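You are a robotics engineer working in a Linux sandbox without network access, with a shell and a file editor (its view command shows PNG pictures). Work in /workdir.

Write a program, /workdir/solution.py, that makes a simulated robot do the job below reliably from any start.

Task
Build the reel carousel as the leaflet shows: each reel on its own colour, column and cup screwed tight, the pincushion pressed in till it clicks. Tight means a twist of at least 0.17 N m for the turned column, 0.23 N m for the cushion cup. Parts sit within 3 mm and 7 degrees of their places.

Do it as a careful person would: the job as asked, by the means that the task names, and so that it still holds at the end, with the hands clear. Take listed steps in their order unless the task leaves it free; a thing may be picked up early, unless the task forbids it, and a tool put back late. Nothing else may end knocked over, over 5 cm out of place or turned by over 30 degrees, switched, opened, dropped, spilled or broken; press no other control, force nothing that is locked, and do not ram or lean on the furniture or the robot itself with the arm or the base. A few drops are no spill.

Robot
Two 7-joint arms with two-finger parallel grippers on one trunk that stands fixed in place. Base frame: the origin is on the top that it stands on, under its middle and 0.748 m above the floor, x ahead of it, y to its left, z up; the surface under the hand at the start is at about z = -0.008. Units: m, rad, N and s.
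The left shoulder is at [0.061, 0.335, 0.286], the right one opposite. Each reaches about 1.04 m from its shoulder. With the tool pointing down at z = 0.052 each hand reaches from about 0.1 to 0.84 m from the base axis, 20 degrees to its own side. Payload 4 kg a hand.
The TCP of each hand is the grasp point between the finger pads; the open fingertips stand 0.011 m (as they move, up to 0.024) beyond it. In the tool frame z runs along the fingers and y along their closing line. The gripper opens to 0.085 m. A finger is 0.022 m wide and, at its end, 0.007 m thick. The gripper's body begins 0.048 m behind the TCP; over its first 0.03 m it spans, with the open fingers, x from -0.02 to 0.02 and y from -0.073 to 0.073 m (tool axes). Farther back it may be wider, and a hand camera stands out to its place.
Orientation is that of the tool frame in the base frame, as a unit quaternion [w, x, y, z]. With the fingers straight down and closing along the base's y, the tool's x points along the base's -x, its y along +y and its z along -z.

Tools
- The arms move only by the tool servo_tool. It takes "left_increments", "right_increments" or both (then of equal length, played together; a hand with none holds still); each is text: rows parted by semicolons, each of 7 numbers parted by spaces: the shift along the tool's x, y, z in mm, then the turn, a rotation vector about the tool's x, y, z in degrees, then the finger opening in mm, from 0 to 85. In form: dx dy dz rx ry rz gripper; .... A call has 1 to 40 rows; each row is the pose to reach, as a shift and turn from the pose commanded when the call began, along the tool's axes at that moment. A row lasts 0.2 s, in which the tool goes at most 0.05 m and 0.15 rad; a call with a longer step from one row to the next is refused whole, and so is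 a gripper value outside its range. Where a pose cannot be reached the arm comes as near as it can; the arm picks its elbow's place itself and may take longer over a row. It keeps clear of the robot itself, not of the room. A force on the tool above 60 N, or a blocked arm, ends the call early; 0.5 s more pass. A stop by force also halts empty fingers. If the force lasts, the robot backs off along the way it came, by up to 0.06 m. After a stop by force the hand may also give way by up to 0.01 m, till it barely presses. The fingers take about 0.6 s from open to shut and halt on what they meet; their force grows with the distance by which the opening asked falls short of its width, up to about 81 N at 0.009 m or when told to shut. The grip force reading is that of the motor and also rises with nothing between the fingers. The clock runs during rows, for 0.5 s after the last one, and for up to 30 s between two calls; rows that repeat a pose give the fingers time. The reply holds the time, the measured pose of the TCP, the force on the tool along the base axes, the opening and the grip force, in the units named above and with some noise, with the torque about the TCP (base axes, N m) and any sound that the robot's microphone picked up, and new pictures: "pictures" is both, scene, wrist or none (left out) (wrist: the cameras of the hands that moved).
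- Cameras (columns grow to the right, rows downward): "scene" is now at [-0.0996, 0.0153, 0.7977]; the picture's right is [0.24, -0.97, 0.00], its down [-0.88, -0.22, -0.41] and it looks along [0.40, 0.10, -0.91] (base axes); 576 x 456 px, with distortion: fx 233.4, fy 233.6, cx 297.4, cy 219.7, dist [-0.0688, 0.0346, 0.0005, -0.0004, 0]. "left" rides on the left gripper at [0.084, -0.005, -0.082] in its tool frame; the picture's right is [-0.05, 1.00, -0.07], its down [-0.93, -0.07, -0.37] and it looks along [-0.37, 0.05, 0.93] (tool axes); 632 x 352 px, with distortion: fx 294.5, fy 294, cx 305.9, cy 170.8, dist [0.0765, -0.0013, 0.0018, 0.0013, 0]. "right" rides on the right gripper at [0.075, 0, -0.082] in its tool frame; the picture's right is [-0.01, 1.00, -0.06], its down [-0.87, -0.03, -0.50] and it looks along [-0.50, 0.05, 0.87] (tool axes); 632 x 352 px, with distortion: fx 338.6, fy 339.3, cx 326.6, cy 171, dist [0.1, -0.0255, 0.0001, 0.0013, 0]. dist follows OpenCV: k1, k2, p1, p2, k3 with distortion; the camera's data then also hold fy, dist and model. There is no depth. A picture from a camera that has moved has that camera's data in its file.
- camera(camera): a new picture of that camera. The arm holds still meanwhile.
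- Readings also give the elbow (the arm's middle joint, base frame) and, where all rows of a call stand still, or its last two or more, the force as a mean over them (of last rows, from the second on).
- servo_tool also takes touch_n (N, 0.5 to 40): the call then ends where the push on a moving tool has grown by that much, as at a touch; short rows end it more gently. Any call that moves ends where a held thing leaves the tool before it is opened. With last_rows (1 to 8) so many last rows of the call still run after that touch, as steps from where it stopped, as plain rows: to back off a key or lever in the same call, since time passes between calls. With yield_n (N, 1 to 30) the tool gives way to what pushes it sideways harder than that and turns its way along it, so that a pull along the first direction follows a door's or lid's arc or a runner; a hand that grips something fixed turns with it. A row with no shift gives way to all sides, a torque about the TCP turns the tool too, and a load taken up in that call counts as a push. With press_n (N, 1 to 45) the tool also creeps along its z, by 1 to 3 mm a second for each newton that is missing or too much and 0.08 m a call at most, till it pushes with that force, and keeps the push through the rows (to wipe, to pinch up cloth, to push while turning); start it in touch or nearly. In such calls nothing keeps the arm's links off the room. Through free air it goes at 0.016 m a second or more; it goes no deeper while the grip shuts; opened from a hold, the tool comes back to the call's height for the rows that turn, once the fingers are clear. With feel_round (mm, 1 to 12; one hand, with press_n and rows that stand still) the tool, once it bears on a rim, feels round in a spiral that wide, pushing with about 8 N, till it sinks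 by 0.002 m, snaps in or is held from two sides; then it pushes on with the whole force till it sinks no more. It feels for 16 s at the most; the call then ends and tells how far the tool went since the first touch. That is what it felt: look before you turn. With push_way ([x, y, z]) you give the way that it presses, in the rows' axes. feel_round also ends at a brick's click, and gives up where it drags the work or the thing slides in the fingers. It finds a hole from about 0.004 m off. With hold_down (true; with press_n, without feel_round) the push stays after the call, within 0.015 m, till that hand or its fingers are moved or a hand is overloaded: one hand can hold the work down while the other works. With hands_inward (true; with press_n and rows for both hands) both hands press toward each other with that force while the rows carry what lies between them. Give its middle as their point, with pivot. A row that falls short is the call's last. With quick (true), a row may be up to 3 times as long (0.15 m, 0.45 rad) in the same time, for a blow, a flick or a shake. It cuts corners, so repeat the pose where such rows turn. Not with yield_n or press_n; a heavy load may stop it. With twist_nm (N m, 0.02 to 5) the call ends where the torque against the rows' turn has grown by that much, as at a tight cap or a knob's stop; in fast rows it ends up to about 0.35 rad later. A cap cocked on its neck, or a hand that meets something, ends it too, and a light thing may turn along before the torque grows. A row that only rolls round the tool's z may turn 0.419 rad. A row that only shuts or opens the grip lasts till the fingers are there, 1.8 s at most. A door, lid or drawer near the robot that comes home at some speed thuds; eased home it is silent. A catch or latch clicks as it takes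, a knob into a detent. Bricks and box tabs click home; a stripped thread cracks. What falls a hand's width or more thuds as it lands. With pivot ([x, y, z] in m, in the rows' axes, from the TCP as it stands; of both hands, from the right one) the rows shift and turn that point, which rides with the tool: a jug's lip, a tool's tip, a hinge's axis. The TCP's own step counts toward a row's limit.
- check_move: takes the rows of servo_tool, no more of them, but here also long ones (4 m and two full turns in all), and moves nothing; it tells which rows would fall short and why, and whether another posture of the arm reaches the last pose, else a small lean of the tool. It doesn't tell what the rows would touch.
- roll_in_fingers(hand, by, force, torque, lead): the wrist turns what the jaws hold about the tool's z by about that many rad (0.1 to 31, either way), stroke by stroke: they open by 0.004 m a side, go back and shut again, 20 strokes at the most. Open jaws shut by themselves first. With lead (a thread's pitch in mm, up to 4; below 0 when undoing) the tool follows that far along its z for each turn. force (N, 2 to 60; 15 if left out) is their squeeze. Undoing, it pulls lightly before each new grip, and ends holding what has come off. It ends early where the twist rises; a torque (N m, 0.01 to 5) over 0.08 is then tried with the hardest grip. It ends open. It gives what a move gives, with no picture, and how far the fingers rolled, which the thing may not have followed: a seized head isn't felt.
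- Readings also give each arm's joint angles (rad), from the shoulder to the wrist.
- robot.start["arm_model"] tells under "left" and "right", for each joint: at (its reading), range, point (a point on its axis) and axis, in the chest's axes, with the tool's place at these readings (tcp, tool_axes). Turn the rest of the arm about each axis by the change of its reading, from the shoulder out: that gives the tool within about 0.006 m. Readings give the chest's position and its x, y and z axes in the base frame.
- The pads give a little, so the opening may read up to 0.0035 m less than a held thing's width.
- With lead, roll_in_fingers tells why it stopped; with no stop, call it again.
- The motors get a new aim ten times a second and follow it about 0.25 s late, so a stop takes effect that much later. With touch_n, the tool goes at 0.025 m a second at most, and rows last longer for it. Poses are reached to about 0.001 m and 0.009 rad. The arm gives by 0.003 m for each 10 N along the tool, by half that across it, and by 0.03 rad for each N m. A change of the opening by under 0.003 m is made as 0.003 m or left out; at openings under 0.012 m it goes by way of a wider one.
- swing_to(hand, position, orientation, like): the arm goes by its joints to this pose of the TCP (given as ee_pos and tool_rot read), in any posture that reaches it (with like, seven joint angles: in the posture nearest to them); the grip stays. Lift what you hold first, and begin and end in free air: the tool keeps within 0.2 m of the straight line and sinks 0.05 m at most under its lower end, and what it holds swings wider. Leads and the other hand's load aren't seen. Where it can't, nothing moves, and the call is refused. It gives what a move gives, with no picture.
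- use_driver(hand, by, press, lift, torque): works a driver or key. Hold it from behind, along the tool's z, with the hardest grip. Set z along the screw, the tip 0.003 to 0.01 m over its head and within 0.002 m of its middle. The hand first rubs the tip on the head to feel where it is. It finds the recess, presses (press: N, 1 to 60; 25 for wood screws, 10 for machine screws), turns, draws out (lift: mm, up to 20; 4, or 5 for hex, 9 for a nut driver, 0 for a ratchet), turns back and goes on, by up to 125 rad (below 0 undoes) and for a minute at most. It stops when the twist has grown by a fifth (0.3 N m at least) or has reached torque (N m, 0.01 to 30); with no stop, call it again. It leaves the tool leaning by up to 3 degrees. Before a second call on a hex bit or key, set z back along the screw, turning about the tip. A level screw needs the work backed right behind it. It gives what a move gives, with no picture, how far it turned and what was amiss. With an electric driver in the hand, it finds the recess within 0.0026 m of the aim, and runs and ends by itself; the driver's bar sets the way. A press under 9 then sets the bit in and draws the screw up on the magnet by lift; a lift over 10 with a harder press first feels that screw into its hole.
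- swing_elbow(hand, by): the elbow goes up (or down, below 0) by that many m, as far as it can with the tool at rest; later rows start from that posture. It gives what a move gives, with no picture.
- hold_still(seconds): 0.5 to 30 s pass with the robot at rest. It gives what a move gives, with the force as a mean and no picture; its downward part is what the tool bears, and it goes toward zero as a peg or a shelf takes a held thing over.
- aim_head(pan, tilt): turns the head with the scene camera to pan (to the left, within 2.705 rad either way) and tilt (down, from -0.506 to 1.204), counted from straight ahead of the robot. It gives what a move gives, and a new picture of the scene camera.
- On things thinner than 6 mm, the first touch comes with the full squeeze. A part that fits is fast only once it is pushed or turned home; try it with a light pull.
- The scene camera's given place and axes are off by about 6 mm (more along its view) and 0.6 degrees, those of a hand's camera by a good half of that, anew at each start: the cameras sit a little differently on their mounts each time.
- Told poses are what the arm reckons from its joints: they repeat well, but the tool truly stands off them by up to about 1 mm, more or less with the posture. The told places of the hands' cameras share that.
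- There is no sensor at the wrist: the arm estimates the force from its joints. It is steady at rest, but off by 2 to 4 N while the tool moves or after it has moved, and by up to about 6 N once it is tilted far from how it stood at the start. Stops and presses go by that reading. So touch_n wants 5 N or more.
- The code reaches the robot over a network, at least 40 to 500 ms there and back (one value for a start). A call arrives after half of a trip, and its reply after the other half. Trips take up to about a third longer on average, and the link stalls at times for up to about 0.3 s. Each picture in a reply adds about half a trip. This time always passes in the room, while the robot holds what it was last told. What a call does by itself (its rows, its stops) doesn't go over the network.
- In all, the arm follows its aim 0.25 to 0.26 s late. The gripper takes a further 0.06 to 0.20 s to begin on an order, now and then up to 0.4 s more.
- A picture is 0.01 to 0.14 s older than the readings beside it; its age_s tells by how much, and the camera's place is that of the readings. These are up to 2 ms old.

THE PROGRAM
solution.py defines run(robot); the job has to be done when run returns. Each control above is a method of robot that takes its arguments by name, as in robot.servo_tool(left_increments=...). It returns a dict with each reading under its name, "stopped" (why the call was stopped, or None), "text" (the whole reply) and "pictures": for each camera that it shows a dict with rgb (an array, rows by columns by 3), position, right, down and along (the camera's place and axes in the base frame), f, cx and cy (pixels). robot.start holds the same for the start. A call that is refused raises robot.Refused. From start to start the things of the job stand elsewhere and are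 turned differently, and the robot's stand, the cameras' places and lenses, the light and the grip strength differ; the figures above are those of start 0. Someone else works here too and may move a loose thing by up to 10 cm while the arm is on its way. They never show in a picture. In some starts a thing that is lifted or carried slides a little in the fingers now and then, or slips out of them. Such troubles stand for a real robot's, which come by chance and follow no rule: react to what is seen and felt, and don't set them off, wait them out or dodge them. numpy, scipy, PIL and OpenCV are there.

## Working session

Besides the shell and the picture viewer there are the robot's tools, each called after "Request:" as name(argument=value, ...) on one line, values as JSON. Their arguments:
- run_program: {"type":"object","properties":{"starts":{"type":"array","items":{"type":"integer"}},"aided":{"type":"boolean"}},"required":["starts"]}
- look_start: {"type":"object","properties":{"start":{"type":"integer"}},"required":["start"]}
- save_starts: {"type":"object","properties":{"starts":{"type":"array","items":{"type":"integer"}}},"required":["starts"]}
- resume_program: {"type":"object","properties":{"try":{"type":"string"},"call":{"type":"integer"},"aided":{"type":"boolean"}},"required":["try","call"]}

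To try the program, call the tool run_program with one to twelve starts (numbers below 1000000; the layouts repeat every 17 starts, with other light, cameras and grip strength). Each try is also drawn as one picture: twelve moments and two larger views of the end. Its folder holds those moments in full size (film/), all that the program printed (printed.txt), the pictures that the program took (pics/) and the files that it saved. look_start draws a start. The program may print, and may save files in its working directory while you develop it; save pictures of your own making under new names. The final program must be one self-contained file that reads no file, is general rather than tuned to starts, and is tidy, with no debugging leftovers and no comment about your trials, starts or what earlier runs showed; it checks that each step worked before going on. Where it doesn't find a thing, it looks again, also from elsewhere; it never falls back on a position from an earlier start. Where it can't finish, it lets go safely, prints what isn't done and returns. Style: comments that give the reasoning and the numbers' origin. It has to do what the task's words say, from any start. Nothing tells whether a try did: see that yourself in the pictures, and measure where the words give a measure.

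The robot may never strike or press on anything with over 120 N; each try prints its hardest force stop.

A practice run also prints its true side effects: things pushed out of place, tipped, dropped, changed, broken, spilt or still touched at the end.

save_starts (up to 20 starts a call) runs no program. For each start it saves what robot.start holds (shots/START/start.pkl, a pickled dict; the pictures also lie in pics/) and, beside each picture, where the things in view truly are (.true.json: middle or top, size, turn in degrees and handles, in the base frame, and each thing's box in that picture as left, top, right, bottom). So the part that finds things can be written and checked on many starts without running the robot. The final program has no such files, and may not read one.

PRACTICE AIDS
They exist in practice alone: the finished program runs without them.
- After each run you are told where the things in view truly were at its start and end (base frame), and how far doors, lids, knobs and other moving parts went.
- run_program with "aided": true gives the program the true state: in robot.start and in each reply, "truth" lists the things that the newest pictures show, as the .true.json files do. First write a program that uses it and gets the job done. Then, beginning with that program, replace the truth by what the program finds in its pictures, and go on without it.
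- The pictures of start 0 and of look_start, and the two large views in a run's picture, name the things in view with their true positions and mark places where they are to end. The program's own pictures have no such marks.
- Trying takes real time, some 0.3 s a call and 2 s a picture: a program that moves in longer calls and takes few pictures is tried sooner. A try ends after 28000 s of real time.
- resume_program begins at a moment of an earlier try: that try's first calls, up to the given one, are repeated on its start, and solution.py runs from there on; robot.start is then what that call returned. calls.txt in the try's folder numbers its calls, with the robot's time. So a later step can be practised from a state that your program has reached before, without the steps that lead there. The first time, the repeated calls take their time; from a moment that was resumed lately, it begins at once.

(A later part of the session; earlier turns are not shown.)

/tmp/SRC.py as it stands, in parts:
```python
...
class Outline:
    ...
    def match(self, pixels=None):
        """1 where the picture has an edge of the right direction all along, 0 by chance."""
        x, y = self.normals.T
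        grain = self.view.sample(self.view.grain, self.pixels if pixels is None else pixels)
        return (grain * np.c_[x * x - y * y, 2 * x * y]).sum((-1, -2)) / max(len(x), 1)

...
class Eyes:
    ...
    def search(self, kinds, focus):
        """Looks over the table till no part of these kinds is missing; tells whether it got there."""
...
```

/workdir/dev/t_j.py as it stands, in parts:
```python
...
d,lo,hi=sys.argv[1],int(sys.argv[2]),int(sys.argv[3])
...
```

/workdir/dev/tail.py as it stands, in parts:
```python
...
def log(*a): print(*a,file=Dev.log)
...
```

```bash
cd /workdir; cat dev/src/k_job.py; cat dev/tail.py dev/x9.py
```

```text
# ---------------------------------------------------------------- the job

# In the leaflet's order: the height of each part's foot over the table when it is home, and
# how far above that it first meets its stud, hole or peg (mm); the push that takes it home.
Joint = namedtuple("Joint", "height way push")
JOINTS = {COLUMN: Joint(22, 12, 8), DOWEL: Joint(5, 17, 12), REEL: Joint(22, 48, 6),
          SHELF: Joint(117, 30, 6), CUP: Joint(137, 10, 8), CUSHION: Joint(157, 8, 10),
          THIMBLE: Joint(124.5, 15, 6)}
PITCH = 1.25 * MM
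TIGHT = {COLUMN: 0.17, CUP: 0.23}


class Job:
    def __init__(self, robot):
        self.link, self.room, self.parts = Link(robot), Room(), []
        self.mover = Mover(self.link, self.room, self.parts)
        self.eyes = Eyes(self.link, self.room, self.mover, self.parts)
        self.planner = Planner(self.room, self.mover, self.parts)
        self.arm, self.aim, self.last_seen, self.misses = self.mover.arms["left"], None, {}, 0

    def seated(self, kind):
        return [part for part in self.parts if part.kind is kind and part.seated]

    def seats(self, kind):
        base, height = self.eyes.base, JOINTS[kind].height
        # The leaflet has the shelf's pegs in line with the red and the white disc.
        axes = base.axes @ turn_z(bearing(HOLES[self.eyes.discs.index("red")]))
        if kind in (DOWEL, REEL):
            feet = base.world(HOLES + height * UP)
        elif kind is THIMBLE:
            feet = [self.seated(SHELF)[0].point(x, 0, height - JOINTS[SHELF].height) for x in PEGS]
        else:
            feet = [base.point(0, 0, height)]
        seats = [Part(kind, foot, axes, base.size) for foot in feet]
        for seat in seats:
            seat.seated = True
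        return seats

    def free_seats(self, kind):
        """The seats that are still empty, by their numbers."""
        return {k: seat for k, seat in enumerate(self.seats(kind))
                if all(norm((seat.foot - other.foot)[:2]) > 0.02 for other in self.seated(kind))}

    def seat_for(self, part):
        free = self.free_seats(part.kind)
        if part.seated or not part.thread:
            return min(self.seats(part.kind) if part.seated else free.values(),
                       key=lambda seat: min(norm((seat.foot - part.foot)[:2]), 0.02))
        reels = [part] + [reel for reel in self.eyes.loose(REEL) if reel is not part and reel.thread]
        name = name_colours([np.median(reel.thread, 0) for reel in reels],
                            [self.eyes.discs[k] for k in free])[0]
        return free[self.eyes.discs.index(name)]

    def press(self, force, rows=6, **options):
        """Pushes straight down with this force."""
        return self.arm.rows([np.zeros(6)] * rows, press_n=force,
                             push_way=(-UP @ self.arm.axes).tolist(), **options)

    def release(self, part):
        """Opens the fingers and takes the push off: the arm gives by about 0.5 mm for each N."""
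        self.arm.grip(opening_for(part), max(self.arm.reading("force")[2] - 2, 0) * 0.5 * MM)

    def holds(self, part):
        """Whether the jaws have halted on about its width; a fallen part may be held anywhere."""
        if self.arm.reading("grip_force") < 25:
            # The squeeze is off, so the width says nothing until the fingers have settled.
            self.link.call("hold_still", seconds=1)
        short = part.kind.grip[0] * part.size - self.arm.width
        return -5 * MM < short < (12 if part.doubtful else 6) * MM and self.arm.width > 3 * MM

    def check_grip(self, part=None):
        part = part or self.arm.load
        if not self.holds(part):
            raise Trouble(f"the fingers don't hold the {part.kind.name}")

    def find(self, kind):
        """The next loose part of this kind; one that has fallen is taken first."""
        eyes = self.eyes
        focus = self.last_seen.pop(kind, eyes.base.middle)
        if eyes.missing(kind) and kind in eyes.fallen:
            eyes.rummage(kind, focus, list(self.free_seats(kind).values()))
        if not eyes.search([kind], focus):
            eyes.fallen.add(kind)
        if not eyes.loose(kind):
            raise Trouble(f"no {kind.name} is to be seen")
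        part = min(eyes.loose(kind), key=lambda part: norm(part.foot - eyes.base.foot) + part.upright)
        self.last_seen[kind] = part.middle
        return part

    def arrive(self, pose, part):
        """Brings the hand to a pose, and gives its view from there or the other hand's of the part."""
        view = self.eyes.look_at(part.middle, 0.32) if self.arm.dazzled else None
        self.mover.travel(self.arm, pose)
        return view or self.eyes.picture(self.arm)

    def pick(self, kind):
        part = self.find(kind)
        seat = self.seat_for(part)
        off = seat.local(part.foot)
        if part.tilt < 0.15 and norm(off[:2]) < 3 and off[2] < JOINTS[kind].way + 1:
            # It has fallen right onto its seat.
            part.seated = True
            return
        arm, pose = self.arm, self.aim = self.planner.grasp(part, seat)
        arm.opening, rise = opening_for(part), headroom(part) * UP
        self.eyes.confirm(self.arrive(pose.shifted(rise), part), part)
        turn = 0 if part.plumb else wrap(2 * (bearing(part.axis) - pose.heading)) / 2
        pose = grasp_on(part, pose.heading + turn, pose.lean)
        if norm(pose.at - self.aim.at) > 8 * MM or abs(turn) > 0.2:
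            raise Trouble(f"the {kind.name} has moved")
        arm.straight(pose.shifted(rise * 0.7))
        if arm.straight(pose, 5 * MM, touch_n=8):
            if arm.at[2] > pose.at[2] + 4 * MM:
                self.parts.remove(part)
                self.eyes.fallen.add(kind)
                raise Trouble(f"the fingers met something on their way to the {kind.name}")
            pose = pose.shifted((arm.at[2] - pose.at[2] + 2 * MM) * UP)
        if norm(arm.at - pose.at) > 0.7 * MM:
            arm.straight(pose)
        arm.grip(0)
        arm.load, self.misses = part.held(arm.at, arm.axes), 0
        arm.load.foot[1] = 0
        self.parts.remove(part)
        self.check_grip()
        arm.straight(arm.pose.shifted(rise), 12 * MM)
        self.check_grip()

    def carry(self, pose):
        """Brings the load to a pose, and measures it and the base from there."""
        view = self.arrive(pose, self.eyes.base)
        self.check_grip()
        if not self.arm.dazzled:
            self.eyes.sight_load(view, self.arm)
        self.eyes.sight_base(view)

    def let_go(self):
        part = self.arm.load.carried(self.arm.at, self.arm.axes)
        self.release(part)
        self.arm.load = None
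        self.last_seen[part.kind] = part.middle
        if part.plumb:
            part.axes = turn_z(part.yaw)
            self.parts.append(part)
        return part

    def rise_from(self, part):
        self.arm.straight(self.arm.pose.shifted(headroom(part) * UP), 15 * MM, rest=1)

    def put_down(self, pose, spot):
        """Puts the load on the table, to be gripped anew by either hand."""
        arm = self.arm
        self.carry(pose.shifted(0.03 * UP))
        pose = placing(arm.load, spot, pose.heading)
        arm.straight(pose.shifted(9 * MM * UP), 10 * MM)
        arm.straight(pose.shifted(-6 * MM * UP), 1.5 * MM, touch_n=5)
        self.check_grip()
        part = self.let_go()
        part.foot[2], part.doubtful = self.room.floor, False
        self.eyes.fallen.add(part.kind)
        self.rise_from(part)

    def deliver(self):
        arm, kind = self.arm, self.arm.load.kind
        pose, seat = self.planner.delivery(arm, self.seat_for(arm.load))
        self.aim, way = pose, JOINTS[kind].way * seat.size
        if not seat.seated:
            return self.put_down(pose, seat)
        self.carry(pose.shifted((way + 0.016) * UP))
        seat = self.seat_for(arm.load)
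        pose = placing(arm.load, seat, pose.heading)
        if norm((pose.at - self.aim.at)[:2]) > 8 * MM:
            raise Trouble(f"the {kind.name} is not over its seat")
        for height in (9 * MM, 4 * MM):
            arm.straight(pose.shifted((way + height) * UP), 8 * MM)
            self.check_grip()
        arm.straight(pose.shifted(-2 * MM * UP), 2 * MM, touch_n=5)
        self.check_grip()
        if arm.at[2] - pose.at[2] > way - 3 * MM:
            self.press(8, 3, feel_round=4 + 4 * self.misses)
            self.check_grip()
        self.press(JOINTS[kind].push)
        self.check_grip()
        # The cup's thread begins right at its mouth, so it alone need not have sunk yet.
        if kind is not CUP and arm.at[2] - pose.at[2] > way - 2 * MM:
            self.misses += 1
            arm.load.doubtful = self.misses > 1
            raise Trouble(f"the {kind.name} did not go in")
        if kind in TIGHT:
            arm.roll(self.planner.stroke(arm, seat)[1], PITCH)
        part = self.let_go()
        part.seated = True
        return self.rise_from(part)

    def tighten(self, kind):
        """Tells whether the thread bears its twist with some to spare, four times running.

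        The torque reading is noisy, so one stop proves nothing. The push keeps the loose base
        from turning along; the pads would slide at about half of their squeeze.
        """
        for _ in range(4):
            self.press(min(0.35 * float(self.arm.reading("grip_force")), 22), 5)
            if not self.arm.roll(0.2, PITCH, 0.04, twist_nm=TIGHT[kind] + 0.08):
                return False
        return True

    def screw(self, part):
        """Turns the part down in strokes of the wrist until it is tight."""
        seat = self.seat_for(part)
        arm = self.arm = max(self.mover.arms.values(),
                             key=lambda arm: self.planner.stroke(arm, seat)[1] * (1 + (arm is self.arm)))
        first, length = self.planner.stroke(arm, seat)
        if length < 0.8:
            raise Trouble(f"there is no room to turn the {part.kind.name}")
        self.aim, arm.opening = grasp_on(part, first, 0.0), opening_for(part)
        self.mover.travel(arm, self.aim.shifted(headroom(part) * UP))
        if arm.straight(self.aim, 5 * MM, touch_n=8):
            raise Trouble(f"the fingers met something on their way to the {part.kind.name}")
        snug = False
        # A thread has under eight turns, and noise ends about every other stroke early.
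        for _ in range(int(24 * 2 * np.pi / length)):
            arm.straight(grasp_on(part, first, 0.0))
            arm.grip(0)
            self.check_grip(part)
            # A stop counts from the twist at a call's start, so each stroke has a fresh grip.
            if snug:
                part.tight, snug = self.tighten(part.kind), False
            else:
                self.press(10, 4)
                snug = arm.roll(length, PITCH, 0.3, twist_nm=0.2)
            self.release(part)
            if part.tight:
                return self.rise_from(part)
            turned = wrap(first - length / 2 - arm.pose.heading) + length / 2
            part.foot[2] = max(seat.foot[2], part.foot[2] - PITCH * turned / (2 * np.pi))
            arm.roll(-turned)
        raise Trouble(f"the {part.kind.name} does not get tight")

    def push_home(self, part):
        """Presses on the part's top with the shut fingertips, which cannot slide as the pads do."""
        _, arm, pose = cheapest(self.planner.push(arm, part) for arm in self.mover.arms.values())
        self.arm, self.aim, arm.opening = arm, pose, 0.0
        self.mover.travel(arm, pose.shifted(0.03 * UP))
        arm.grip(0)
        if not arm.straight(pose.shifted(-8 * MM * UP), 3 * MM, touch_n=6):
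            raise Trouble(f"the fingertips don't meet the {part.kind.name}")
        self.press(20, 4)
        # A push fit takes up to 36 N, and the force reading may be 6 N off.
        self.press(43, 8)
        part.foot[2] = arm.at[2] + fingertip(0) * arm.axes[2, 2] - part.kind.height * part.size
        arm.straight(arm.pose.shifted(0.03 * UP), 10 * MM)
        arm.opening = opening_for(part)
        arm.straight(pose.shifted(0.03 * UP), rest=2)

    def inspect(self, part):
        """Looks at a part on its seat, and forgets it if it isn't there. Returns the seat."""
        view = self.eyes.look_at(part.middle, 0.3) if self.arm.dazzled else self.eyes.picture(self.arm)
        for _ in range(3):
            self.eyes.sight_base(view)
            seat = self.seat_for(part)
            if norm(seat.middle - view.at) < 0.4 and Outline(view, seat, self.eyes.others(part)).share > 0.4:
                seen = self.eyes.sight_seated(view, part, seat)
                if seen:
                    part.foot, part.axes = np.r_[seat.foot[:2], seen.foot[2]], seen.axes
                    return seat
            view = self.eyes.look_at(seat.middle, 0.22)
        self.parts.remove(part)
        self.eyes.fallen.add(part.kind)
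        raise Trouble(f"the {part.kind.name} is not on its seat")

    def finish(self, part):
        """Makes fast a part that has been set on its seat, and checks it."""
        kind, felt = part.kind, part.foot[2]
        seat = self.inspect(part)
        # Heights are seen to about 2.5 mm and felt to about 1.5 mm, unless the pads have slid.
        if kind in TIGHT:
            if not part.tight:
                self.screw(part)
            self.eyes.find_base()
            for each in self.seated(SHELF) + [part]:
                seat = self.inspect(each)
        elif kind is CUSHION or max(felt, part.foot[2] - 1.5 * MM) > seat.foot[2] + 2.5 * MM and kind is not SHELF:
            self.push_home(part)
            if kind is CUSHION and not self.link.clicks:
                raise Trouble("the pincushion has not clicked")
        askew = kind is SHELF and abs(wrap(2 * (part.yaw - seat.yaw))) / 2 > np.radians(4)
        if askew or part.foot[2] > seat.foot[2] + 5 * MM:
            part.seated = kind in TIGHT
            raise Trouble(f"the {kind.name} does not sit right")
        part.foot, part.checked = seat.foot, True

    def recover(self):
        """Notes what has failed or been lost, and takes the hand up out of the work."""
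        arm = self.arm
        if self.aim:
            self.planner.failures.append((arm, self.aim))
        if arm.load and not self.holds(arm.load):
            self.eyes.fallen.add(arm.load.kind)
            self.last_seen[arm.load.kind] = np.r_[arm.at[:2], self.room.floor + 0.04]
            arm.grip(max(opening_for(arm.load), arm.width + 8 * MM))
            arm.load = None
        if not arm.load and arm.width > arm.opening + 2 * MM:
            arm.grip(arm.width + 8 * MM)
        if self.aim and norm((arm.at - self.aim.at)[:2]) < 0.03:
            arm.straight(arm.pose.shifted(max(self.aim.at[2] + 0.07 - arm.at[2], 0) * UP), 12 * MM)

    def step(self, kind):
        self.aim = None
        unchecked = [part for part in self.seated(kind) if not part.checked]
        if not self.eyes.base:
            self.prepare()
        elif unchecked:
            self.finish(unchecked[0])
        elif self.arm.load:
            self.deliver()
        else:
            self.pick(kind)

    def count(self, kind):
        return sum(part.checked for part in self.seated(kind))

    def install(self, kind):
        """Gets one more part of this kind home."""
        done, troubles, self.link.clicks = self.count(kind), 0, 0
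        for _ in range(30):
            try:
                self.step(kind)
            except Trouble as trouble:
                troubles += 1
                self.recover()
                if troubles > 7:
                    raise
                print(f"Trying again: {trouble}.")
            if self.count(kind) > done:
                return
        raise Trouble(f"no grip on the {kind.name} will do for its seat")

    def prepare(self):
        self.eyes.overview(self.link.robot.start)
        self.eyes.turn_head(-0.5)
        self.mover.leave_start()
        self.eyes.get_ready()
        self.eyes.search(KIT, self.eyes.base.foot)

    def build(self):
        for kind in JOINTS:
            while self.count(kind) < KIT[kind]:
                self.install(kind)

    def stand_back(self):
        if self.arm.load:
            self.arm.load.doubtful = True
            self.deliver()
        for arm in self.mover.arms.values():
            self.mover.park(arm)


def run(robot):
    job = Job(robot)
    for stage in (job.build, job.stand_back):
        try:
            stage()
        except Trouble as trouble:
            print(f"Giving up: {trouble}.")
    undone = [f"{KIT[kind] - job.count(kind)} x {kind.name}" for kind in JOINTS if job.count(kind) < KIT[kind]]
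    print("Not fitted: " + ", ".join(undone) if undone else "The carousel is built.")


# ======== dev only
import pickle,sys,time,traceback,os,gzip
np.set_printoptions(precision=2,suppress=True,linewidth=220)
Part.tight=Part.doubtful=False; Arm.dazzled=False; Arm.bumps=[]
class Dev:
    n=0; depth=0; job=None; nv=0; truth=None
def log(*a): print(*a,file=Dev.log)
class Out:
    def write(s,t):
        Dev.log.write(t)
    def flush(s): pass
def dump(tag):
    j=Dev.job; r=j.link.robot; rd=j.link.readings; j.link.robot=None
    j.link.readings={k:v for k,v in rd.items() if k not in('pictures','arm_model')}
    class P(pickle.Pickler):
        def persistent_id(s,o):
            if isinstance(o,Kind): return next(k for k,v in globals().items() if v is o)
            if isinstance(o,type) and globals().get(o.__name__) is o and o.__module__==Job.__module__: return o.__name__
    d=j.room.distances; c=j.room.cells; j.room.distances=j.room.cells=None
    with gzip.open(f'{tag}.gz','wb',1) as f: P(f).dump((Dev.n,j))
    j.link.robot=r; j.link.readings=rd; j.room.distances=d; j.room.cells=c
def undump(f,G=None):
    G=G or globals()
    class U(pickle.Unpickler):
        def persistent_load(s,k): return G[k]
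    n,j=U(gzip.open(f,'rb')).load(); j.room.cells=G['Room']().cells; j.room.rebuild(); return n,j
_call=Link.call
def call(self,control,**k):
    r=_call(self,control,**k); Dev.n+=1
    if control=='servo_tool':
        h='left' if 'left_increments' in k else 'right'; a=Dev.job.mover.arms[h]; p=a.pose
        keys=('clock','left_','right_','chest','head pan','left joints','right joints')
        ex=' | '.join(l for l in r['text'].split('\n') if not l.startswith(keys)).replace("the commanded pose is now the measured one","").replace("the force on the tool changed by as much as was asked; the commanded pose now lies on the row's line, as far along as the tool got","TOUCH")
        log(f"  #{Dev.n} t{r['clock']:.0f} {h[0]} n{k[h+'_increments'].count(';')+1}",{x:v for x,v in k.items() if 'incr' not in x and x!='push_way'} or '',(p.at*1000).round(1),'h%.2f l%.2f'%p[1:],'F',r[h+'_force'],'Mz',r[h+'_moment'][2],'w%.1f/%.0f g%.0f'%(a.width*1000,a.opening*1000,r[h+'_grip_force']),'e%.2f'%norm(posture(h,p)[0]-a.reading('elbow')),'q%.1f,%.1f,%.1f'%tuple(a.reading('joint angles')[[1,2,4]]),ex[:300])
    elif control!='camera': log(f"  #{Dev.n}",control,k,r.get(k.get('hand','')+'_joint angles',''))
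    return r
Link.call=call
_view=Eyes.view
def view(self,cam,reply):
    v=_view(self,cam,reply); a=self.mover.arms.get(cam); Dev.truth=reply.get('truth')
    def pp(p): return (p.kind.name,p.foot,p.axes,p.size,p.seated)
    with gzip.open(f'v{Dev.n:04d}.gz','wb',1) as f:
        pickle.dump(dict(reply['pictures'][cam],cam=cam,corr=a.correction if a else np.zeros(6),tint=self.tints[cam],floor=self.room.floor,parts=[pp(p) for p in self.parts],load=a and a.load and pp(a.load.carried(a.at,a.axes)),state={k:x for k,x in self.link.readings.items() if k not in('pictures','truth','arm_model')},truth=Dev.truth),f)
    log(f'  #{Dev.n} picture {cam}')
    return v
Eyes.view=view
def trace(cls,name,before=None,after=None):
    f=getattr(cls,name)
    def g(self,*a,**k):
        t=time.process_time(); b=before and before(self,*a,**k)
        try: r=f(self,*a,**k)
        except Trouble as e:
            if not hasattr(e,'seen'): e.seen=1; log(f'!! TROUBLE #{Dev.n} in {name}: {e}'); dump(f'e{Dev.n:04d}')
            raise
        if after: after(self,r,b,time.process_time()-t,*a,**k)
        return r
    setattr(cls,name,g)
def desc(p): return f'{p.kind.name}{(p.middle*1000).round(0)}'+('' if p.upright else f'axis{p.axis.round(1)}')
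def terr(p):
    T=[t for t in Dev.truth or [] if p.kind.name.split()[-1] in t['name'].split()[-1]]
    if not T: return ''
    t=min(T,key=lambda t:norm(p.middle-t['centre'])); return f" err{((p.middle-t['centre'])*1000).round(1)} tilt{t['tilt']} {t['name'].split()[0]}"
for nm in('pick','deliver','finish','put_down','prepare'):
    trace(Job,nm,lambda s,*a,nm=nm:(log(f"== {nm} #{Dev.n} t{s.link.readings['clock']:.0f}",*[x.name if isinstance(x,Kind) else desc(x) for x in a[-1:]]),dump(f's{Dev.n:04d}')))
trace(Planner,'grasp',None,lambda s,r,b,t,p,seat:log('  grasp',desc(p),r[0].hand,'h%.2f l%.2f'%r[1][1:],'cpu%.1f'%t))
trace(Eyes,'notice',lambda s,v:list(s.parts),lambda s,r,b,t,v:(set(b)!=set(s.parts) or t>1) and log('  notice +',[desc(p)+terr(p) for p in s.parts if p not in b and (p.kind is not DOWEL or not p.upright)],'-',[desc(p) for p in b if p not in s.parts],'cpu%.1f'%t))
trace(Eyes,'confirm',lambda s,v,p:p.foot.copy(),lambda s,r,b,t,v,p:log('  confirm',((p.foot-b)*1000).round(1),'m%.2f'%Outline(v,p,s.others(p)).match(),terr(p)))
trace(Eyes,'sight_base',lambda s,v:copy(s.base),lambda s,r,b,t,v:log('  base',((s.base.foot-b.foot)*1000).round(1),'dyaw%.3f yaw%.1f'%(wrap(s.base.yaw-b.yaw),np.degrees(s.base.yaw)),'share%.2f m%.2f'%((o:=Outline(v,s.base,s.others(s.base))).share,o.match()),terr(s.base)))
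trace(Eyes,'sight_load',lambda s,v,a:copy(a.load),lambda s,r,b,t,v,a:log('  load d',((a.load.foot-b.foot)*1000).round(1),'foot',(a.load.foot*1000).round(1),'tilt%.3f'%np.cross(b.axis,a.load.axis)[1],'share%.2f m%.2f m0 %.2f'%((o:=Outline(v,p:=a.load.carried(a.at,a.axes),s.parts)).share,o.match(),Outline(v,b.carried(a.at,a.axes),s.parts).match()),terr(p),'cpu%.1f'%t))
trace(Eyes,'sight_seated',None,lambda s,r,b,t,v,p,seat:log('  seated',p.kind.name,'felt',((p.foot-seat.foot)*1000).round(1),r and ('seen',((r.foot-seat.foot)*1000).round(1).tolist(),'yaw%.3f'%(wrap(2*(r.yaw-seat.yaw))/2),'share%.2f m%.2f'%((o:=Outline(v,r,s.others(p))).share,o.match())),terr(seat),(np.median(p.thread,0),s.discs[int(round(bearing(s.base.local(seat.foot))/np.pi*3))%6]) if p.thread else ''))
trace(Eyes,'get_ready',None,lambda s,r,b,t:log('  calib',*[a.correction*1000 for a in s.mover.arms.values()],desc(s.base),'size%.4f'%(s.base.size*1000),terr(s.base),s.discs))
trace(Eyes,'find_base',lambda s:copy(s.base),lambda s,r,b,t:log('  find_base',((s.base.foot-b.foot)*1000).round(1),'dyaw%.3f'%wrap(s.base.yaw-b.yaw),'red%.0f'%np.degrees(wrap(s.base.yaw+s.discs.index('red')*np.pi/3)),[t['yaw'] for t in Dev.truth or [] if 'base' in t['name']],'cpu%.1f'%t))
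trace(Eyes,'rummage',lambda s,*a:list(s.parts),lambda s,r,b,t,k,f,seats:log('  rummage',k.name,(f*1000).round(),[desc(p)+terr(p) for p in s.parts if p not in b],'cpu%.1f'%t))
trace(Job,'push_home',None,lambda s,r,b,t,p:log('   pushed %.1f'%((p.foot[2]-s.seat_for(p).foot[2])*1000),'clicks',s.link.clicks))
_tri=triangulate
def triangulate(views,guesses,known):
    r=_tri(views,guesses,known); log('  tri',r[0] and desc(r[0])+terr(r[0]),'%.2f'%r[1]); return r
_init=Job.__init__
def init(self,robot):
    Dev.job=self
    if STATE:
        import base64,io
        Dev.n,j=undump(io.BytesIO(base64.b64decode(STATE))); self.__dict__=j.__dict__; self.link.robot=robot; self.link.readings=robot.start if "left_ee_pos" in robot.start else robot.hold_still(seconds=.5); self.mover.dice=np.random.default_rng(0)
    else: _init(self,robot)
Job.__init__=init
_run=run
def run(robot):
    Dev.log=open('log.txt','w',buffering=1); out=sys.stdout; sys.stdout=Out()
    try:
        if 'experiment' in globals(): experiment(Job(robot))
        else: _run(robot)
    except Exception: log(traceback.format_exc()); print(traceback.format_exc()[-300:],file=out)
    dump(f's{Dev.n:04d}'); log(f"== END #{Dev.n} t{Dev.job.link.readings['clock']:.0f} cpu{time.process_time():.0f}")
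    sys.stdout=out
# chaos: drops at random moments
_rows=Arm.rows
class Ch: rng=None; load=None; left=None; n=0
def rows(self,rows,**o):
    if Ch.rng is None: Ch.rng=np.random.default_rng(int(self.link.robot.start['pictures']['left']['rgb'].sum())+CHAOS_SEED) if 'left' in self.link.robot.start.get('pictures',{}) else np.random.default_rng(1)
    if self.load is not Ch.load:
        Ch.load=self.load; Ch.left=None
        if self.load and Ch.rng.random()<{DOWEL:.15,REEL:.15}.get(self.load.kind,.3): Ch.left=int(Ch.rng.integers(2,26))
    if Ch.left is not None and self.load and self.opening==0 and not o:
        if Ch.left<len(rows):
            k=Ch.left; Ch.left=None; w=self.width*1000+7; rows=list(rows[:k+2])+[rows[min(k+1,len(rows)-1)]]
            text=";".join(" ".join(f"{v:.3f}" for v in (*np.divide(r[:3],MM),*np.degrees(r[3:]),w if i>=k else 0)) for i,r in enumerate(rows))
            self.link.call('servo_tool',**{f'{self.hand}_increments':text}); r=_rows(self,[np.zeros(6)]); log('!! CHAOS #%d'%Dev.n,self.load.kind.name)
            return dict(r,stopped='the held thing left the tool')
        Ch.left-=len(rows)
    return _rows(self,rows,**o)
Arm.rows=rows
CHAOS_SEED=0
```

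```bash
cd /workdir; for r in runs/0{18,19,20,21,22,25,30}_*; do [ -f $r/log.txt ] && echo $r $(grep -c "left the tool" $r/log.txt) $(grep "!! TROUBLE" $r/log.txt | sed 's/!! TROUBLE //' | cut -c1-70 | head -4 | tr '\n' ';'); done; cat dev/lib.py dev/ed.py dev/sv.py dev/ch.py dev/sum.py dev/lg.sh
```

```text
runs/018_start10 0 #115 in pick: the fingers don't hold the dowel;#122 in grasp: no hand can get at the dowel;#122 in grasp: no hand can get at the dowel;#122 in grasp: no hand can get at the dowel;
runs/018_start11 0 #63 in grasp: no hand can get at the column;#63 in grasp: no hand can get at the column;#63 in grasp: no hand can get at the column;#63 in grasp: no hand can get at the column;
runs/018_start12 0 #487 in find_base: the base is not to be seen;
runs/018_start13 0 #64 in confirm: the column is not where it was;#85 in pick: the right hand finds no free way;#86 in pick: the right hand finds no free way;#87 in pick: the right hand finds no free way;
runs/018_start14 0 #6 in get_ready: the base is not to be seen;#10 in get_ready: the base is not to be seen;#14 in get_ready: the base is not to be seen;#18 in get_ready: the base is not to be seen;
runs/018_start15 0
runs/018_start16 0 #342 in pick: left hand out of reach, approached as far as the arm can;#343 in pick: left hand out of reach, approached as far as the arm can;#344 in pick: left hand out of reach, approached as far as the arm can;#345 in pick: left hand out of reach, approached as far as the arm can;
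runs/018_start8 0 #121 in pick: the right hand finds no free way;#122 in pick: the right hand finds no free way;#140 in pick: the right hand finds no free way;#413 in find_base: the base is not to be seen;
runs/019_start16 0 #345 in pick: left hand out of reach, approached as far as the arm can;
runs/020_start16 0
runs/021_start16 0
runs/022_start10 0
runs/022_start11 0 #364 in pick: the fingers don't hold the reel;
runs/022_start13 0 #463 in confirm: the thimble is not where it was;
runs/022_start14 0
runs/022_start20 0
runs/022_start21 0
runs/022_start22 8 #358 in deliver: the right hand was stopped on its way: stopped in row;#364 in pick: right hand out of reach, approached as far as the arm ca;#388 in pick: the reel has moved;#539 in pick: the left hand was stopped on its way: stopped in row 4 (;
runs/022_start26 0
runs/022_start31 0
runs/022_start33 0 #70 in deliver: the column is not over its seat;
runs/022_start35 0 #317 in confirm: the reel is not where it was;
runs/022_start36 0
runs/025_start103 0 #27 in get_ready: the views of the base don't agree;#53 in get_ready: the views of the base don't agree;#79 in get_ready: the views of the base don't agree;#105 in get_ready: the views of the base don't agree;
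runs/025_start138 0
runs/025_start14 0
runs/025_start22 0
runs/025_start26 4 #88 in deliver: the left hand was stopped on its way: stopped in row 4;#171 in confirm: the dowel is not where it was;#370 in pick: the fingers don't hold the shelf;#466 in confirm: the pincushion is not where it was;
runs/030_start103 0 #341 in sight_base: the base was not where it had been;
import glob,pickle,sys,time
from PIL import Image
exec(compile(''.join(open(f).read() for f in sorted(glob.glob('/workdir/dev/src/*.py'))),'/tmp/SRC.py','exec'))
open('/tmp/SRC.py','w').write(''.join(open(f).read() for f in sorted(glob.glob('/workdir/dev/src/*.py'))))
np.set_printoptions(precision=2,suppress=True,linewidth=200)
KN={'carousel base':BASE,'reel dowel':DOWEL,'cotton reel':REEL,'thimble shelf':SHELF,'steel thimble':THIMBLE,'turned column':COLUMN,'cushion cup':CUP,'pincushion':CUSHION,'dowel holder':HOLDER}
class FL:
    def __init__(s,r): s.readings=r
def mkview(f,tints=None,corr=np.zeros(6)):
    p=pickle.load(open(f,'rb')); cam=p['cam']; v=View(p,corr); v.p=p; v.file=f; v.cam=cam
    for h in SIDE:
        a=Arm(FL(p['state']),h)
        if h==cam: v.cover_fingers(a.at,a.axes,min(a.width,.085),0.004); v.cover_balls(stand_balls(cam))
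        else: v.cover_balls(a.balls())
    v.cover_balls(MAST)
    if tints is not None:
        v.find_table(tints.get(cam)); tints.setdefault(cam,v.table_tint)
    return v
def tparts(truth,size):
    out=[]
    for t in truth:
        for k,kind in KN.items():
            if k in t['name']:
                R=turn_z(np.radians(t['yaw']))@turn_y(np.radians(t['tilt'])); h=kind.bulk[:,3].max()
                p=Part(kind,np.array(t['centre'])-R[:,2]*h/2*size,R,size); p.name=t['name']; out.append(p)
    return out
def tsize(d):
    T=pickle.load(open(d+'/truth.pkl','rb')).values()
    return [t for t in T if t['name']=='carousel base'][0]['size'][0]/184
def draw(v,parts,k=3,crop=True,pad=12,screens=(),col=(255,0,255),text=None,out=None):
    P=[Outline(v,p,screens).pixels for p in parts]; A=np.vstack(P+[np.zeros((0,2))])
    if crop and len(A): lo=np.maximum(A.min(0)-pad,0).astype(int); hi=(A.max(0)+pad).astype(int)
    else: lo=np.zeros(2,int); hi=np.array([v.width,v.height])
    a=v.lens['rgb'][lo[1]:hi[1],lo[0]:hi[0]]
    if out: k=out/max(a.shape[:2])
    a=cv2.resize(np.ascontiguousarray(a),None,fx=k,fy=k,interpolation=cv2.INTER_CUBIC)
    for q in (A-lo+0.5)*k-0.5: cv2.circle(a,tuple(np.int32(q*16)),12,col,-1,cv2.LINE_AA,4)
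    if text: cv2.putText(a,text,(2,11),0,0.4,(255,255,0))
    return a
def mont(ims,cols,out='/workdir/dev/a.png'):
    H=max(a.shape[0] for a in ims);W=max(a.shape[1] for a in ims);R=(len(ims)+cols-1)//cols
    M=np.zeros((R*H,cols*W,3),np.uint8)
    for i,a in enumerate(ims): M[i//cols*H:i//cols*H+a.shape[0],i%cols*W:i%cols*W+a.shape[1]]=a
    Image.fromarray(M).save(out)
DIRS=['/workdir/runs/009_start1']+['/workdir/runs/010_start%d'%i for i in(3,4,5,7,9,11,12,15,16)]
import gzip
KBN={k.name:k for k in list(globals().values()) if isinstance(k,Kind)}
def up(t):
    p=Part(KBN[t[0]],*t[1:4]); p.seated=t[4]; return p
def lv(f):
    p=pickle.load(gzip.open(f,'rb')); cam=p['cam']; v=View(p,p['corr']); v.p=p; v.cam=cam; v.file=f
    B=[MAST]
    for h in SIDE:
        a=Arm.__new__(Arm); a.link=FL(p['state']); a.hand=h
        if h==cam: v.arm=a
        B.append(stand_balls(cam) if h==cam else a.balls())
    v.cover_balls(np.vstack(B))
    if cam in SIDE: a=v.arm; v.cover_fingers(a.at,a.axes,min(a.width,.085),0.0015)
    v.find_table(p['tint']); v.parts=[up(t) for t in p['parts']]; v.load=p['load'] and up(p['load'])
    return v
def undump(f):
    G=globals()
    class U(pickle.Unpickler):
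        def persistent_load(s,k): return G[k]
    n,j=U(gzip.open(f,'rb')).load(); j.room.cells=Room().cells; j.room.rebuild(); return j
def show(v,k=1.0,lines=True):
    a=v.lens['rgb'].copy(); a=np.uint8(255*(a/255.)**0.8)
    if lines: a[cv2.morphologyEx(v.clear,cv2.MORPH_GRADIENT,np.ones((2,2)))>0]=(255,255,0)
    a=cv2.resize(a,None,fx=k,fy=k,interpolation=cv2.INTER_CUBIC); L=v.parts+([v.load] if v.load else [])
    for p in L if lines else []:
        for q in (Outline(v,p,[o for o in L if o is not p]).pixels+0.5)*k-0.5: cv2.circle(a,tuple(np.int32(q*16)),10,(0,255,255) if p is v.load else (255,0,255),-1,cv2.LINE_AA,4)
    cv2.putText(a,'/'.join(v.file.split('/')[-2:]),(2,11),0,0.4,(255,255,0)); return a
def views_of(d,lo=0,hi=9999,hands=True):
    """views with final calibration"""
    d='/workdir/runs/'+d.replace('_','_start'); j=undump(sorted(glob.glob(d+'/s*.gz'))[1 if glob.glob(d+'/s0000.gz') else 0])
    for f in sorted(glob.glob(d+'/v*.gz')):
        if lo<=int(f[-7:-3])<=hi:
            v=lv(f); v.n=int(f[-7:-3]); v.job=j
            if v.cam=='scene':
                if hands: continue
            else: v.correct(j.mover.arms[v.cam].correction)
            yield v
def truth0(d):
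    T={}
    for f in sorted(glob.glob('/workdir/runs/'+d.replace('_','_start')+'/v00[0-5]*.gz')):
        for t in pickle.load(gzip.open(f))['truth'] or []: T[(t['name'],tuple(np.round(t['centre'],2)))]=t
    return list(T.values())
def sub(p,*pairs):
    p='/workdir/dev/src/'+p if '/' not in p else p; s=open(p).read()
    for a,b in pairs:
        assert a in s,(p,a); s=s.replace(a,b)
    open(p,'w').write(s)
def between(p,a,b,new):
    p='/workdir/dev/src/'+p if '/' not in p else p; s=open(p).read()
    i=s.index(a); j=s.index(b,i+1) if b else len(s)
    open(p,'w').write(s[:i]+new+s[j:])
from lib import *
# sv.py cols scale [raw] run:n ...
A=sys.argv[3:]; raw=A[0]=='raw'; A=A[raw:]; fs=[]
for a in A:
    if ':' in a: d,a=a.split(':')
    fs.append(min(glob.glob('/workdir/runs/%s/v*.gz'%d.replace('_','_start')),key=lambda f:abs(int(f[-7:-3])-int(a)-.1)))
mont([show(lv(f),float(sys.argv[2]),not raw) for f in fs],int(sys.argv[1]))
import sys,glob,re
for d in sorted(glob.glob(f'/workdir/runs/{sys.argv[1].replace("_","_start")}*')):
    out=''; n=0; skip=False
    for l in open(d+'/log.txt').read().split('\n'):
        m=re.match(r'  #(\d+)',l)
        if m: n=m[1]
        if l.startswith('!! CHAOS'): out+='\n  DROP'+l[8:]; skip=True
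        elif l.startswith('!! TROUBLE'):
            if not skip: out+=f' | #{n} '+l.split(': ',1)[1].replace('the ','')[:60]
            skip=False
        elif l.startswith('  rummage'): out+=f' | rum#{n} '+re.sub(r'\s+',' ',l[l.index('] [')+2:l.rindex('cpu')]).replace("'",'')
        elif l.startswith('== put_down'): out+=f' | down#{n}'
        elif 'Error' in l or l.startswith(('== END','Giving','Not fit')): out+='\n  '+l
    print(d.split('/')[-1],out)
import sys,glob,re
import numpy as np
pat=sys.argv[1]; what=sys.argv[2] if len(sys.argv)>2 else 't'
for d in sorted(glob.glob(f'/workdir/runs/{pat}*'),key=lambda d:(d.split('_')[0],int(d.split('start')[1]))):
    L=open(d+'/log.txt').read().split('\n'); out=[]; n=0; kind=''
    for i,l in enumerate(L):
        m=re.match(r'  #(\d+)',l)
        if m: n=m[1]
        if l.startswith('== pick'): kind=l.split()[-1]
        if 't' in what and (l.startswith('!!') or 'Error' in l): out.append(l.replace('!! TROUBLE ',''))
        if 'w' in what and l.startswith('   twist'): out.append(l[9:])
        if 'w' in what and l.startswith('== finish') and ('cup' in l or 'column' in l): out.append('\n   '+l.split()[2]+kind)
        if 'f' in what and 'feel_round' in l: out.append(f'feel#{n} {kind}')
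        if 's' in what and re.search(r"sound|click|thud",l): out.append(f'#{n} {kind} '+l[l.rfind("{'"):][:70])
        if 'd' in what and l.startswith('== put_down'): out.append(f'down#{n} {kind}')
        if 'p' in what and l.startswith('   pushed'): out.append(f'{kind}'+l[9:40])
        if l.startswith('== END'): out.append(l[3:])
    print(d.split('/')[-1],(' ' if what=='w' else ' | ').join(out))
#!/bin/bash
# lg.sh 017_1 from to [width]
awk -v a=$2 -v b=$3 '/^  #[0-9]+/{n=substr($1,2)+0} n>=a && n<=b' /workdir/runs/${1/_/_start}/log.txt | sed "s/ {'stopped.*//; s/ {'the left.*//; s/ {'the right.*//; s/stopped in row/stop/; s/ (\(left\|right\) hand)//; s/Mz \S* //" | cut -c1-${4:-170}
```

```bash
cd /workdir; python3 - <<'E'
import re,glob,collections,numpy as np
D=collections.defaultdict(list)
for f in glob.glob('runs/02[25]_*/log.txt')+glob.glob('runs/030_*/log.txt'):
    for l in open(f):
        m=re.match(r"  seated (\S+) felt \[(.*?)\] (.*)",l)
        if m:
            felt=np.array(m[2].split(),float); k=re.search(r"share(\S+) m([\d.-]+)",m[3])
            D[m[1]].append((np.hypot(*felt[:2]),felt[2],float(k[2]) if k else np.nan))
np.set_printoptions(precision=2,suppress=True,linewidth=200)
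for k,v in D.items():
    v=np.array(v); print(k,len(v),'none',np.isnan(v[:,2]).sum()); print(np.nanpercentile(v,[0,5,25,50,75,95,100],axis=0).T)
E
grep -h "seated thimble" runs/031_start142/log.txt; grep -h "seated dowel" runs/031_start146/log.txt
```

```text
column 28 none 0
[[0.   0.   0.   0.14 1.15 2.12 2.82]
 [0.   0.   0.   1.15 2.95 3.7  3.7 ]
 [0.45 0.49 0.56 0.59 0.62 0.67 0.81]]
dowel 84 none 0
[[ 0.    0.22  0.61  0.82  1.08  1.79  3.69]
 [-1.9  -0.28  0.3   0.6   0.8   1.2   1.5 ]
 [ 0.5   0.52  0.61  0.66  0.7   0.79  0.84]]
reel 84 none 0
[[ 0.    0.2   0.41  0.69  1.06  1.44  2.62]
 [-3.   -2.58 -1.6  -0.9  -0.47 -0.1  12.3 ]
 [ 0.58  0.69  0.75  0.79  0.83  0.88  0.9 ]]
shelf 28 none 0
[[ 0.    0.    0.    0.05  0.64  1.11  1.3 ]
 [-0.2  -0.13  0.    0.    0.3   0.56  0.7 ]
 [ 0.68  0.73  0.78  0.82  0.84  0.86  0.88]]
cup 28 none 0
[[ 0.    0.    0.    0.16  1.26  1.87 10.77]
 [ 0.    0.    0.    1.15  3.12  3.83  4.  ]
 [ 0.73  0.78  0.83  0.86  0.89  0.93  0.95]]
pincushion 14 none 0
[[ 0.14  0.19  0.34  0.52  0.88  1.2   1.3 ]
 [-0.9  -0.51 -0.05  0.15  0.4   1.75  3.7 ]
 [ 0.83  0.84  0.85  0.9   0.92  0.93  0.93]]
thimble 27 none 0
[[ 0.2   0.3   0.6   0.82  0.95  1.13  1.2 ]
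 [-0.3  -0.27  0.2   0.9   1.45  1.67  2.  ]
 [ 0.48  0.6   0.68  0.74  0.8   0.84  0.85]]
  seated thimble felt [9.1 8.3 6.7] None  err[ -63.4 -194.5  122.5] tilt90 steel 
  seated thimble felt [9.  8.3 6.7] ('seen', [-2.2, -0.1, 2.3], 'yaw-0.000', 'share1.00 m0.47')  err[ -62.6 -193.5  122.5] tilt90 steel 
  seated thimble felt [0.  0.  2.3] ('seen', [-0.8, -0.9, 1.7], 'yaw-0.000', 'share1.00 m0.45')  err[ -62.6 -193.4  122.5] tilt90 steel 
  seated thimble felt [-4.6  6.   2.3] ('seen', [-1.2, 1.4, 2.9], 'yaw0.001', 'share1.00 m0.69')  err[-0.3 -4.5 -0.5] tilt0 steel 
  seated dowel felt [0.2 2.  1. ] ('seen', [-0.3, 1.9, 1.0], 'yaw-0.001', 'share0.74 m0.71')  err[-0.2  0.5 -1.2] tilt0 reel 
  seated dowel felt [-2.8 -9.   4.6] ('seen', [-1.7, -0.2, -1.9], 'yaw0.000', 'share0.68 m0.64')  err[ 4.6  9.2 11.8] tilt90 reel 
  seated dowel felt [ 0.   0.  -1.9] ('seen', [-1.3, 0.1, -2.0], 'yaw0.001', 'share0.69 m0.66')  err[ 4.3  8.9 11.8] tilt90 reel 
  seated dowel felt [-0.6  0.1  1. ] ('seen', [-0.4, -1.9, -0.1], 'yaw-0.001', 'share0.71 m0.66')  err[ 0.4 -0.7 -1.2] tilt0 reel 
  seated dowel felt [-0.2  0.5  1. ] ('seen', [0.1, 0.1, 0.9], 'yaw0.000', 'share0.75 m0.83')  err[ 0.6  0.2 -1.2] tilt0 reel 
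  seated dowel felt [ 0.4 -0.3  2.9] ('seen', [0.7, 0.3, 2.2], 'yaw0.000', 'share0.74 m0.74')  err[-0.6 -0.2 -1.2] tilt0 reel 
  seated dowel felt [ 0.9 -0.3  0.7] ('seen', [1.1, -0.8, 1.3], 'yaw-0.000', 'share0.75 m0.61')  err[-0.4 -0.8 -1.2] tilt0 reel 
```

```bash
cd /workdir; ls dev; ls runs | cut -c1-3 | uniq -c | tr '\n' ' '; for f in dev/x[5-8].py dev/x1[0-9].py; do echo "--- $f"; head -c 1500 $f; done; python3 dev/sum.py 02[25] pf | cut -c1-250; grep "seated pinc" runs/031_start145/log.txt; du -sh runs; df -h . | tail -1
```

```text
a.png
b.png
cal.pkl
ch.py
col.pkl
collect.py
crop.py
dims.py
e1.py
e2.py
e3.py
e4.py
e5.py
e6.py
ed.py
kin0.py
lay.py
lg.sh
lib.py
m0.png
m1.png
mk.sh
mont.py
rect.py
src
src_018
src_022
st.py
sum.py
sv.py
t1.py
t2.py
t3.py
t4.py
t5.py
t6.py
t_b.py
t_c.py
t_e.py
t_h.py
t_j.py
t_k.py
t_k2.py
t_k3.py
t_l.py
t_m.py
t_p.py
t_q.py
t_r.py
t_s.py
t_u.py
t_v.py
tail.py
tr.py
x1.py
x10.py
x2.py
x3.py
x4.py
x5.py
x6.py
x7.py
x8.py
x9.py
xlib.py
      1 002       1 003       1 004       1 005       1 006       1 007       1 008       2 009      11 010       2 011       2 012       1 013       1 014       1 015       1 016       8 017       8 018       1 019       1 020       1 021      12 022       5 025       1 030       8 031       1 032       1 033 --- dev/x5.py
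def experiment(j):
    j.prepare(); j.pick(COLUMN)
    for i in range(5):
        if j.seated(COLUMN): break
        j.deliver() if j.arm.load else j.pick(COLUMN)
--- dev/x6.py
def experiment(j):
    a=j.arm; part=j.seated(COLUMN)[0]
    def hold(t=0.5):
        r=j.link.call('hold_still',seconds=t); log('      hold',a.at*1000,r['left_force'],r['left_moment'])
    hold(); hold(2)
    for d in (1,1,-1,-1): a.rows([(d*MM,0,0,0,0,0)])
    for d in (-20,20): a.rows([(0,0,d*MM,0,0,0)]); hold(); hold(1)
    first,length=j.planner.stroke(a,j.seat_for(part)); log(first,length)
    # empty strokes: false stops?
    a.roll(length,twist_nm=0.15); a.roll(a.pose.heading-first if a.pose.heading<first else -length)
    for k in range(7):
        a.grip(part.kind.grip[0]*part.size-4*MM); h=a.pose.heading
        st=a.roll(length,press_n=15,twist_nm=0.2); hold()
        if st: break
        j.ease(); a.grip(opening_for(part)); a.roll(-length)
    j.ease(); a.grip(opening_for(part)); hold()
    v=j.eyes.picture(a); j.eyes.sight_base(v); log(terr(j.seat_for(part)))
--- dev/x7.py
def experiment(j):
    a=j.arm; part=j.seated(COLUMN)[0]
    def tr():
        r=j.link.call('camera',camera='scene')
        log('      ',[(t['name'],(np.array(t['centre'])*1000).round(1),t['yaw']) for t in r['truth'] if t['name'] in('carousel base','turned column')])
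    def roll(angle,step=0.4,lead=2*MM,**o):
        turns = np.linspace(0, angle, int(abs(angle) / step) + 2)[1:]
        return a.rows([(0,0,lead*t/2/np.pi,0,0,t) for t in turns],**o)['stopped']
    first,length=j.planner.stroke(a,j.seat_for(part)); tr()
    for k in range(7):
        a.grip(part.kind.grip[0]*part.size-10*MM); h=a.pose.heading; q=a.reading('joint angles')[6]
        st=roll(length,twist_nm=0.25,**({'press_n':10} if k!=0 else {})); tr()
        if st and k>2: break
        j.ease(); a.grip(opening_for(part)); a.roll(-((h-a.pose.heading)%(2*np.pi)))
    j.press(25,8); tr()
    for tw in (0.3,0.45,0.6,0.8,1.1,1.5):
        st=roll(0.4,0.03,twist_nm=tw,press_n=25 if tw<0.7 else 40); tr()
    j.ease(); a.grip(opening_for(part)); tr()
--- dev/x8.py
def experiment(j):
    j.pick(CUP)
--- dev/x10.py
def experiment(j):
    a=j.mover.arms['left']
    def rep(t): print(t,a.reading('elbow').round(3).tolist(),posture('left',a.pose)[0].round(3).tolist(),a.reading('joint angles'),'gap%.3f'%j.room.wall_gap(np.r_[a.reading('elbow'),0][None]),j.link.readings['clock'])
    rep('0')
    P=a.sweep(a.polar(a.pose),a.polar(Pose(np.array([.415,.215,.309]),.28,-.48)))
    a.play(P[:1]); rep('1')
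    for by in (0.01,0.1,0.1):
        r=j.link.call('swing_elbow',hand='left',by=by); rep('swing%g'%by); print([l for l in r['text'].split('\n') if not l.startswith(('clock','left_','right_','chest','head'))])
    for p in P[1:]: a.play([p]); rep('p')
    for k in range(5): a.roll(-0.4); rep('roll')
022_start10 feel#169 dowel | pincushion -1.2 clicks 1 | END #435 t870 cpu33
022_start11 pincushion -1.2 clicks 1 | END #571 t1154 cpu46
022_start13 feel#201 dowel | feel#217 dowel | pincushion 0.1 clicks 1 | END #515 t898 cpu45
022_start14 END #7 t24 cpu3
022_start20 pincushion -0.4 clicks 1 | END #550 t1126 cpu35
022_start21 feel#160 dowel | feel#361 cup | pincushion -0.6 clicks 1 | END #487 t864 cpu35
022_start22 pincushion -1.1 clicks 1 | END #578 t1040 cpu72
022_start26 END #12 t36 cpu3
022_start31 END #7 t23 cpu3
022_start33 feel#173 dowel | reel 4.3 clicks 0 | feel#357 cup | pincushion -2.1 clicks 1 | END #485 t1001 cpu35
022_start35 feel#199 dowel | feel#248 reel | feel#366 cup | pincushion -0.3 clicks 1 | END #488 t979 cpu41
022_start36 feel#406 cup | pincushion -0.9 clicks 1 | END #529 t1066 cpu36
025_start14 feel#82 column | feel#224 dowel | feel#241 dowel | feel#366 cup | pincushion -0.3 clicks 1 | END #492 t1121 cpu37
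025_start22 feel#256 dowel | pincushion -0.6 clicks 1 | END #498 t855 cpu38
025_start26 feel#220 dowel | feel#401 cup | pincushion -0.9 clicks 1 | END #522 t1087 cpu40
025_start103 END #300 t1078 cpu384
025_start138 pincushion -1.1 clicks 1 | END #554 t1036 cpu40
  seated pincushion felt [-0.5  0.6  1.3] ('seen', [-2.1, -0.1, 1.5], 'yaw-0.001', 'share1.00 m0.75')  
  seated pincushion felt [0.  0.  8.7] ('seen', [-1.0, -0.8, 1.4], 'yaw0.000', 'share1.00 m0.71')  
  seated pincushion felt [0.  0.  7.6] ('seen', [-0.8, -0.8, -0.4], 'yaw-0.001', 'share1.00 m0.88')  
  seated pincushion felt [0.  0.  7.5] ('seen', [-0.6, -0.6, 1.8], 'yaw0.000', 'share1.00 m0.72')  
  seated pincushion felt [0.  0.  7.2] ('seen', [0.0, 0.6, 1.0], 'yaw-0.001', 'share1.00 m0.75')  
3.1G	runs
/dev/vda        252G  5.1G   77G   7% /
```

```bash
cd /workdir/dev; python3 ch.py 031_145 | tail -3 | cut -c1-600; ./lg.sh 031_145 605 650 | grep -v "^  #[0-9]* t" | head -50; OMP_NUM_THREADS=1 python3 sv.py 2 1 raw 031_145:622 626 630 645
```

```text
  Giving up: the pincushion has not clicked.
  Not fitted: 1 x pincushion, 2 x thimble
  == END #696 t1490 cpu240
  #606 picture left
  #608 swing_elbow {'hand': 'left', 'by': 0.01} [-0.377, 0.276, 0.686, 1.435, -0.086, 1.829, 0.284]
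  #609 picture left
  #611 picture left
  #614 picture right
  notice + ['pincushion[ 629. -330.   22.]axis[-0.8  0.5  0.4]'] - [] cpu0.5
  grasp pincushion[ 629. -330.   22.]axis[-0.8  0.5  0.4] right h-0.60 l-0.60 cpu0.4
  #616 swing_elbow {'hand': 'right', 'by': 0.018464988611718858} [0.48, 0.668, 0.354, 1.909, 0.892, 0.278, -1.663]
  #617 picture right
  confirm [-23.6  -0.7   0. ] m0.60 
!! TROUBLE #617 in pick: the pincushion has moved
Trying again: the pincushion has moved.
== pick #618 t1340 pincushion
  grasp pincushion[ 630. -329.   22.]axis[0.7 0.6 0.4] right h-2.38 l0.15 cpu1.9
  #620 picture right
  confirm [-2.8 -1.4  0. ] m0.59 
== deliver #625 t1357
== put_down #625 t1357 pincushion[ 575. -275.   22.]axis[-0.5  0.8  0.4]
  #627 picture right
  load d [0.1 0.  0.7] foot [20.4  0.  18.3] tilt0.000 share0.80 m0.36 m0 0.31  cpu0.0
  base [0. 0. 0.] dyaw0.000 yaw41.1 share0.00 m0.00  err[-0.4 -0.4  1.4] tilt0 carousel
== pick #631 t1369 pincushion
  #633 swing_elbow {'hand': 'right', 'by': 0.01161739982858323} [-0.087, 0.574, -0.342, 1.438, 0.201, 1.159, 0.323]
  #634 picture right
  base [0. 0. 0.] dyaw0.000 yaw41.1 share0.00 m0.00  err[-0.4 -0.4  1.4] tilt0 carousel
  notice + ['pincushion[ 576. -275.   17.]'] - [] cpu0.5
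  rummage pincushion [ 575. -275.   22.] ['pincushion[ 576. -275.   17.]'] cpu0.6
  grasp pincushion[ 576. -275.   17.] right h0.52 l-0.00 cpu0.3
  #636 swing_elbow {'hand': 'right', 'by': 0.01} [0.096, 0.737, -0.012, 1.553, 0.01, 0.853, 0.408]
  #637 picture right
  confirm [-0.6  0.8  0. ] m0.63 
== deliver #641 t1385
  #643 picture right
  load d [-0.7  0.   0. ] foot [-0.7  0.  33.6] tilt0.000 share0.64 m0.54 m0 0.49  cpu0.0
  base [ 0.  -0.5  0. ] dyaw-0.002 yaw41.0 share0.34 m0.92  err[-0.3 -0.8  1.4] tilt0 carousel
== finish #649 t1399 pincushion[315. 179. 170.]
  #650 picture right
  base [-0. -0.  0.] dyaw0.000 yaw41.0 share0.35 m0.92  err[-0.4 -0.9  1.4] tilt0 carousel
  seated pincushion felt [-0.5  0.6  1.3] ('seen', [-2.1, -0.1, 1.5], 'yaw-0.001', 'share1.00 m0.75')  
```

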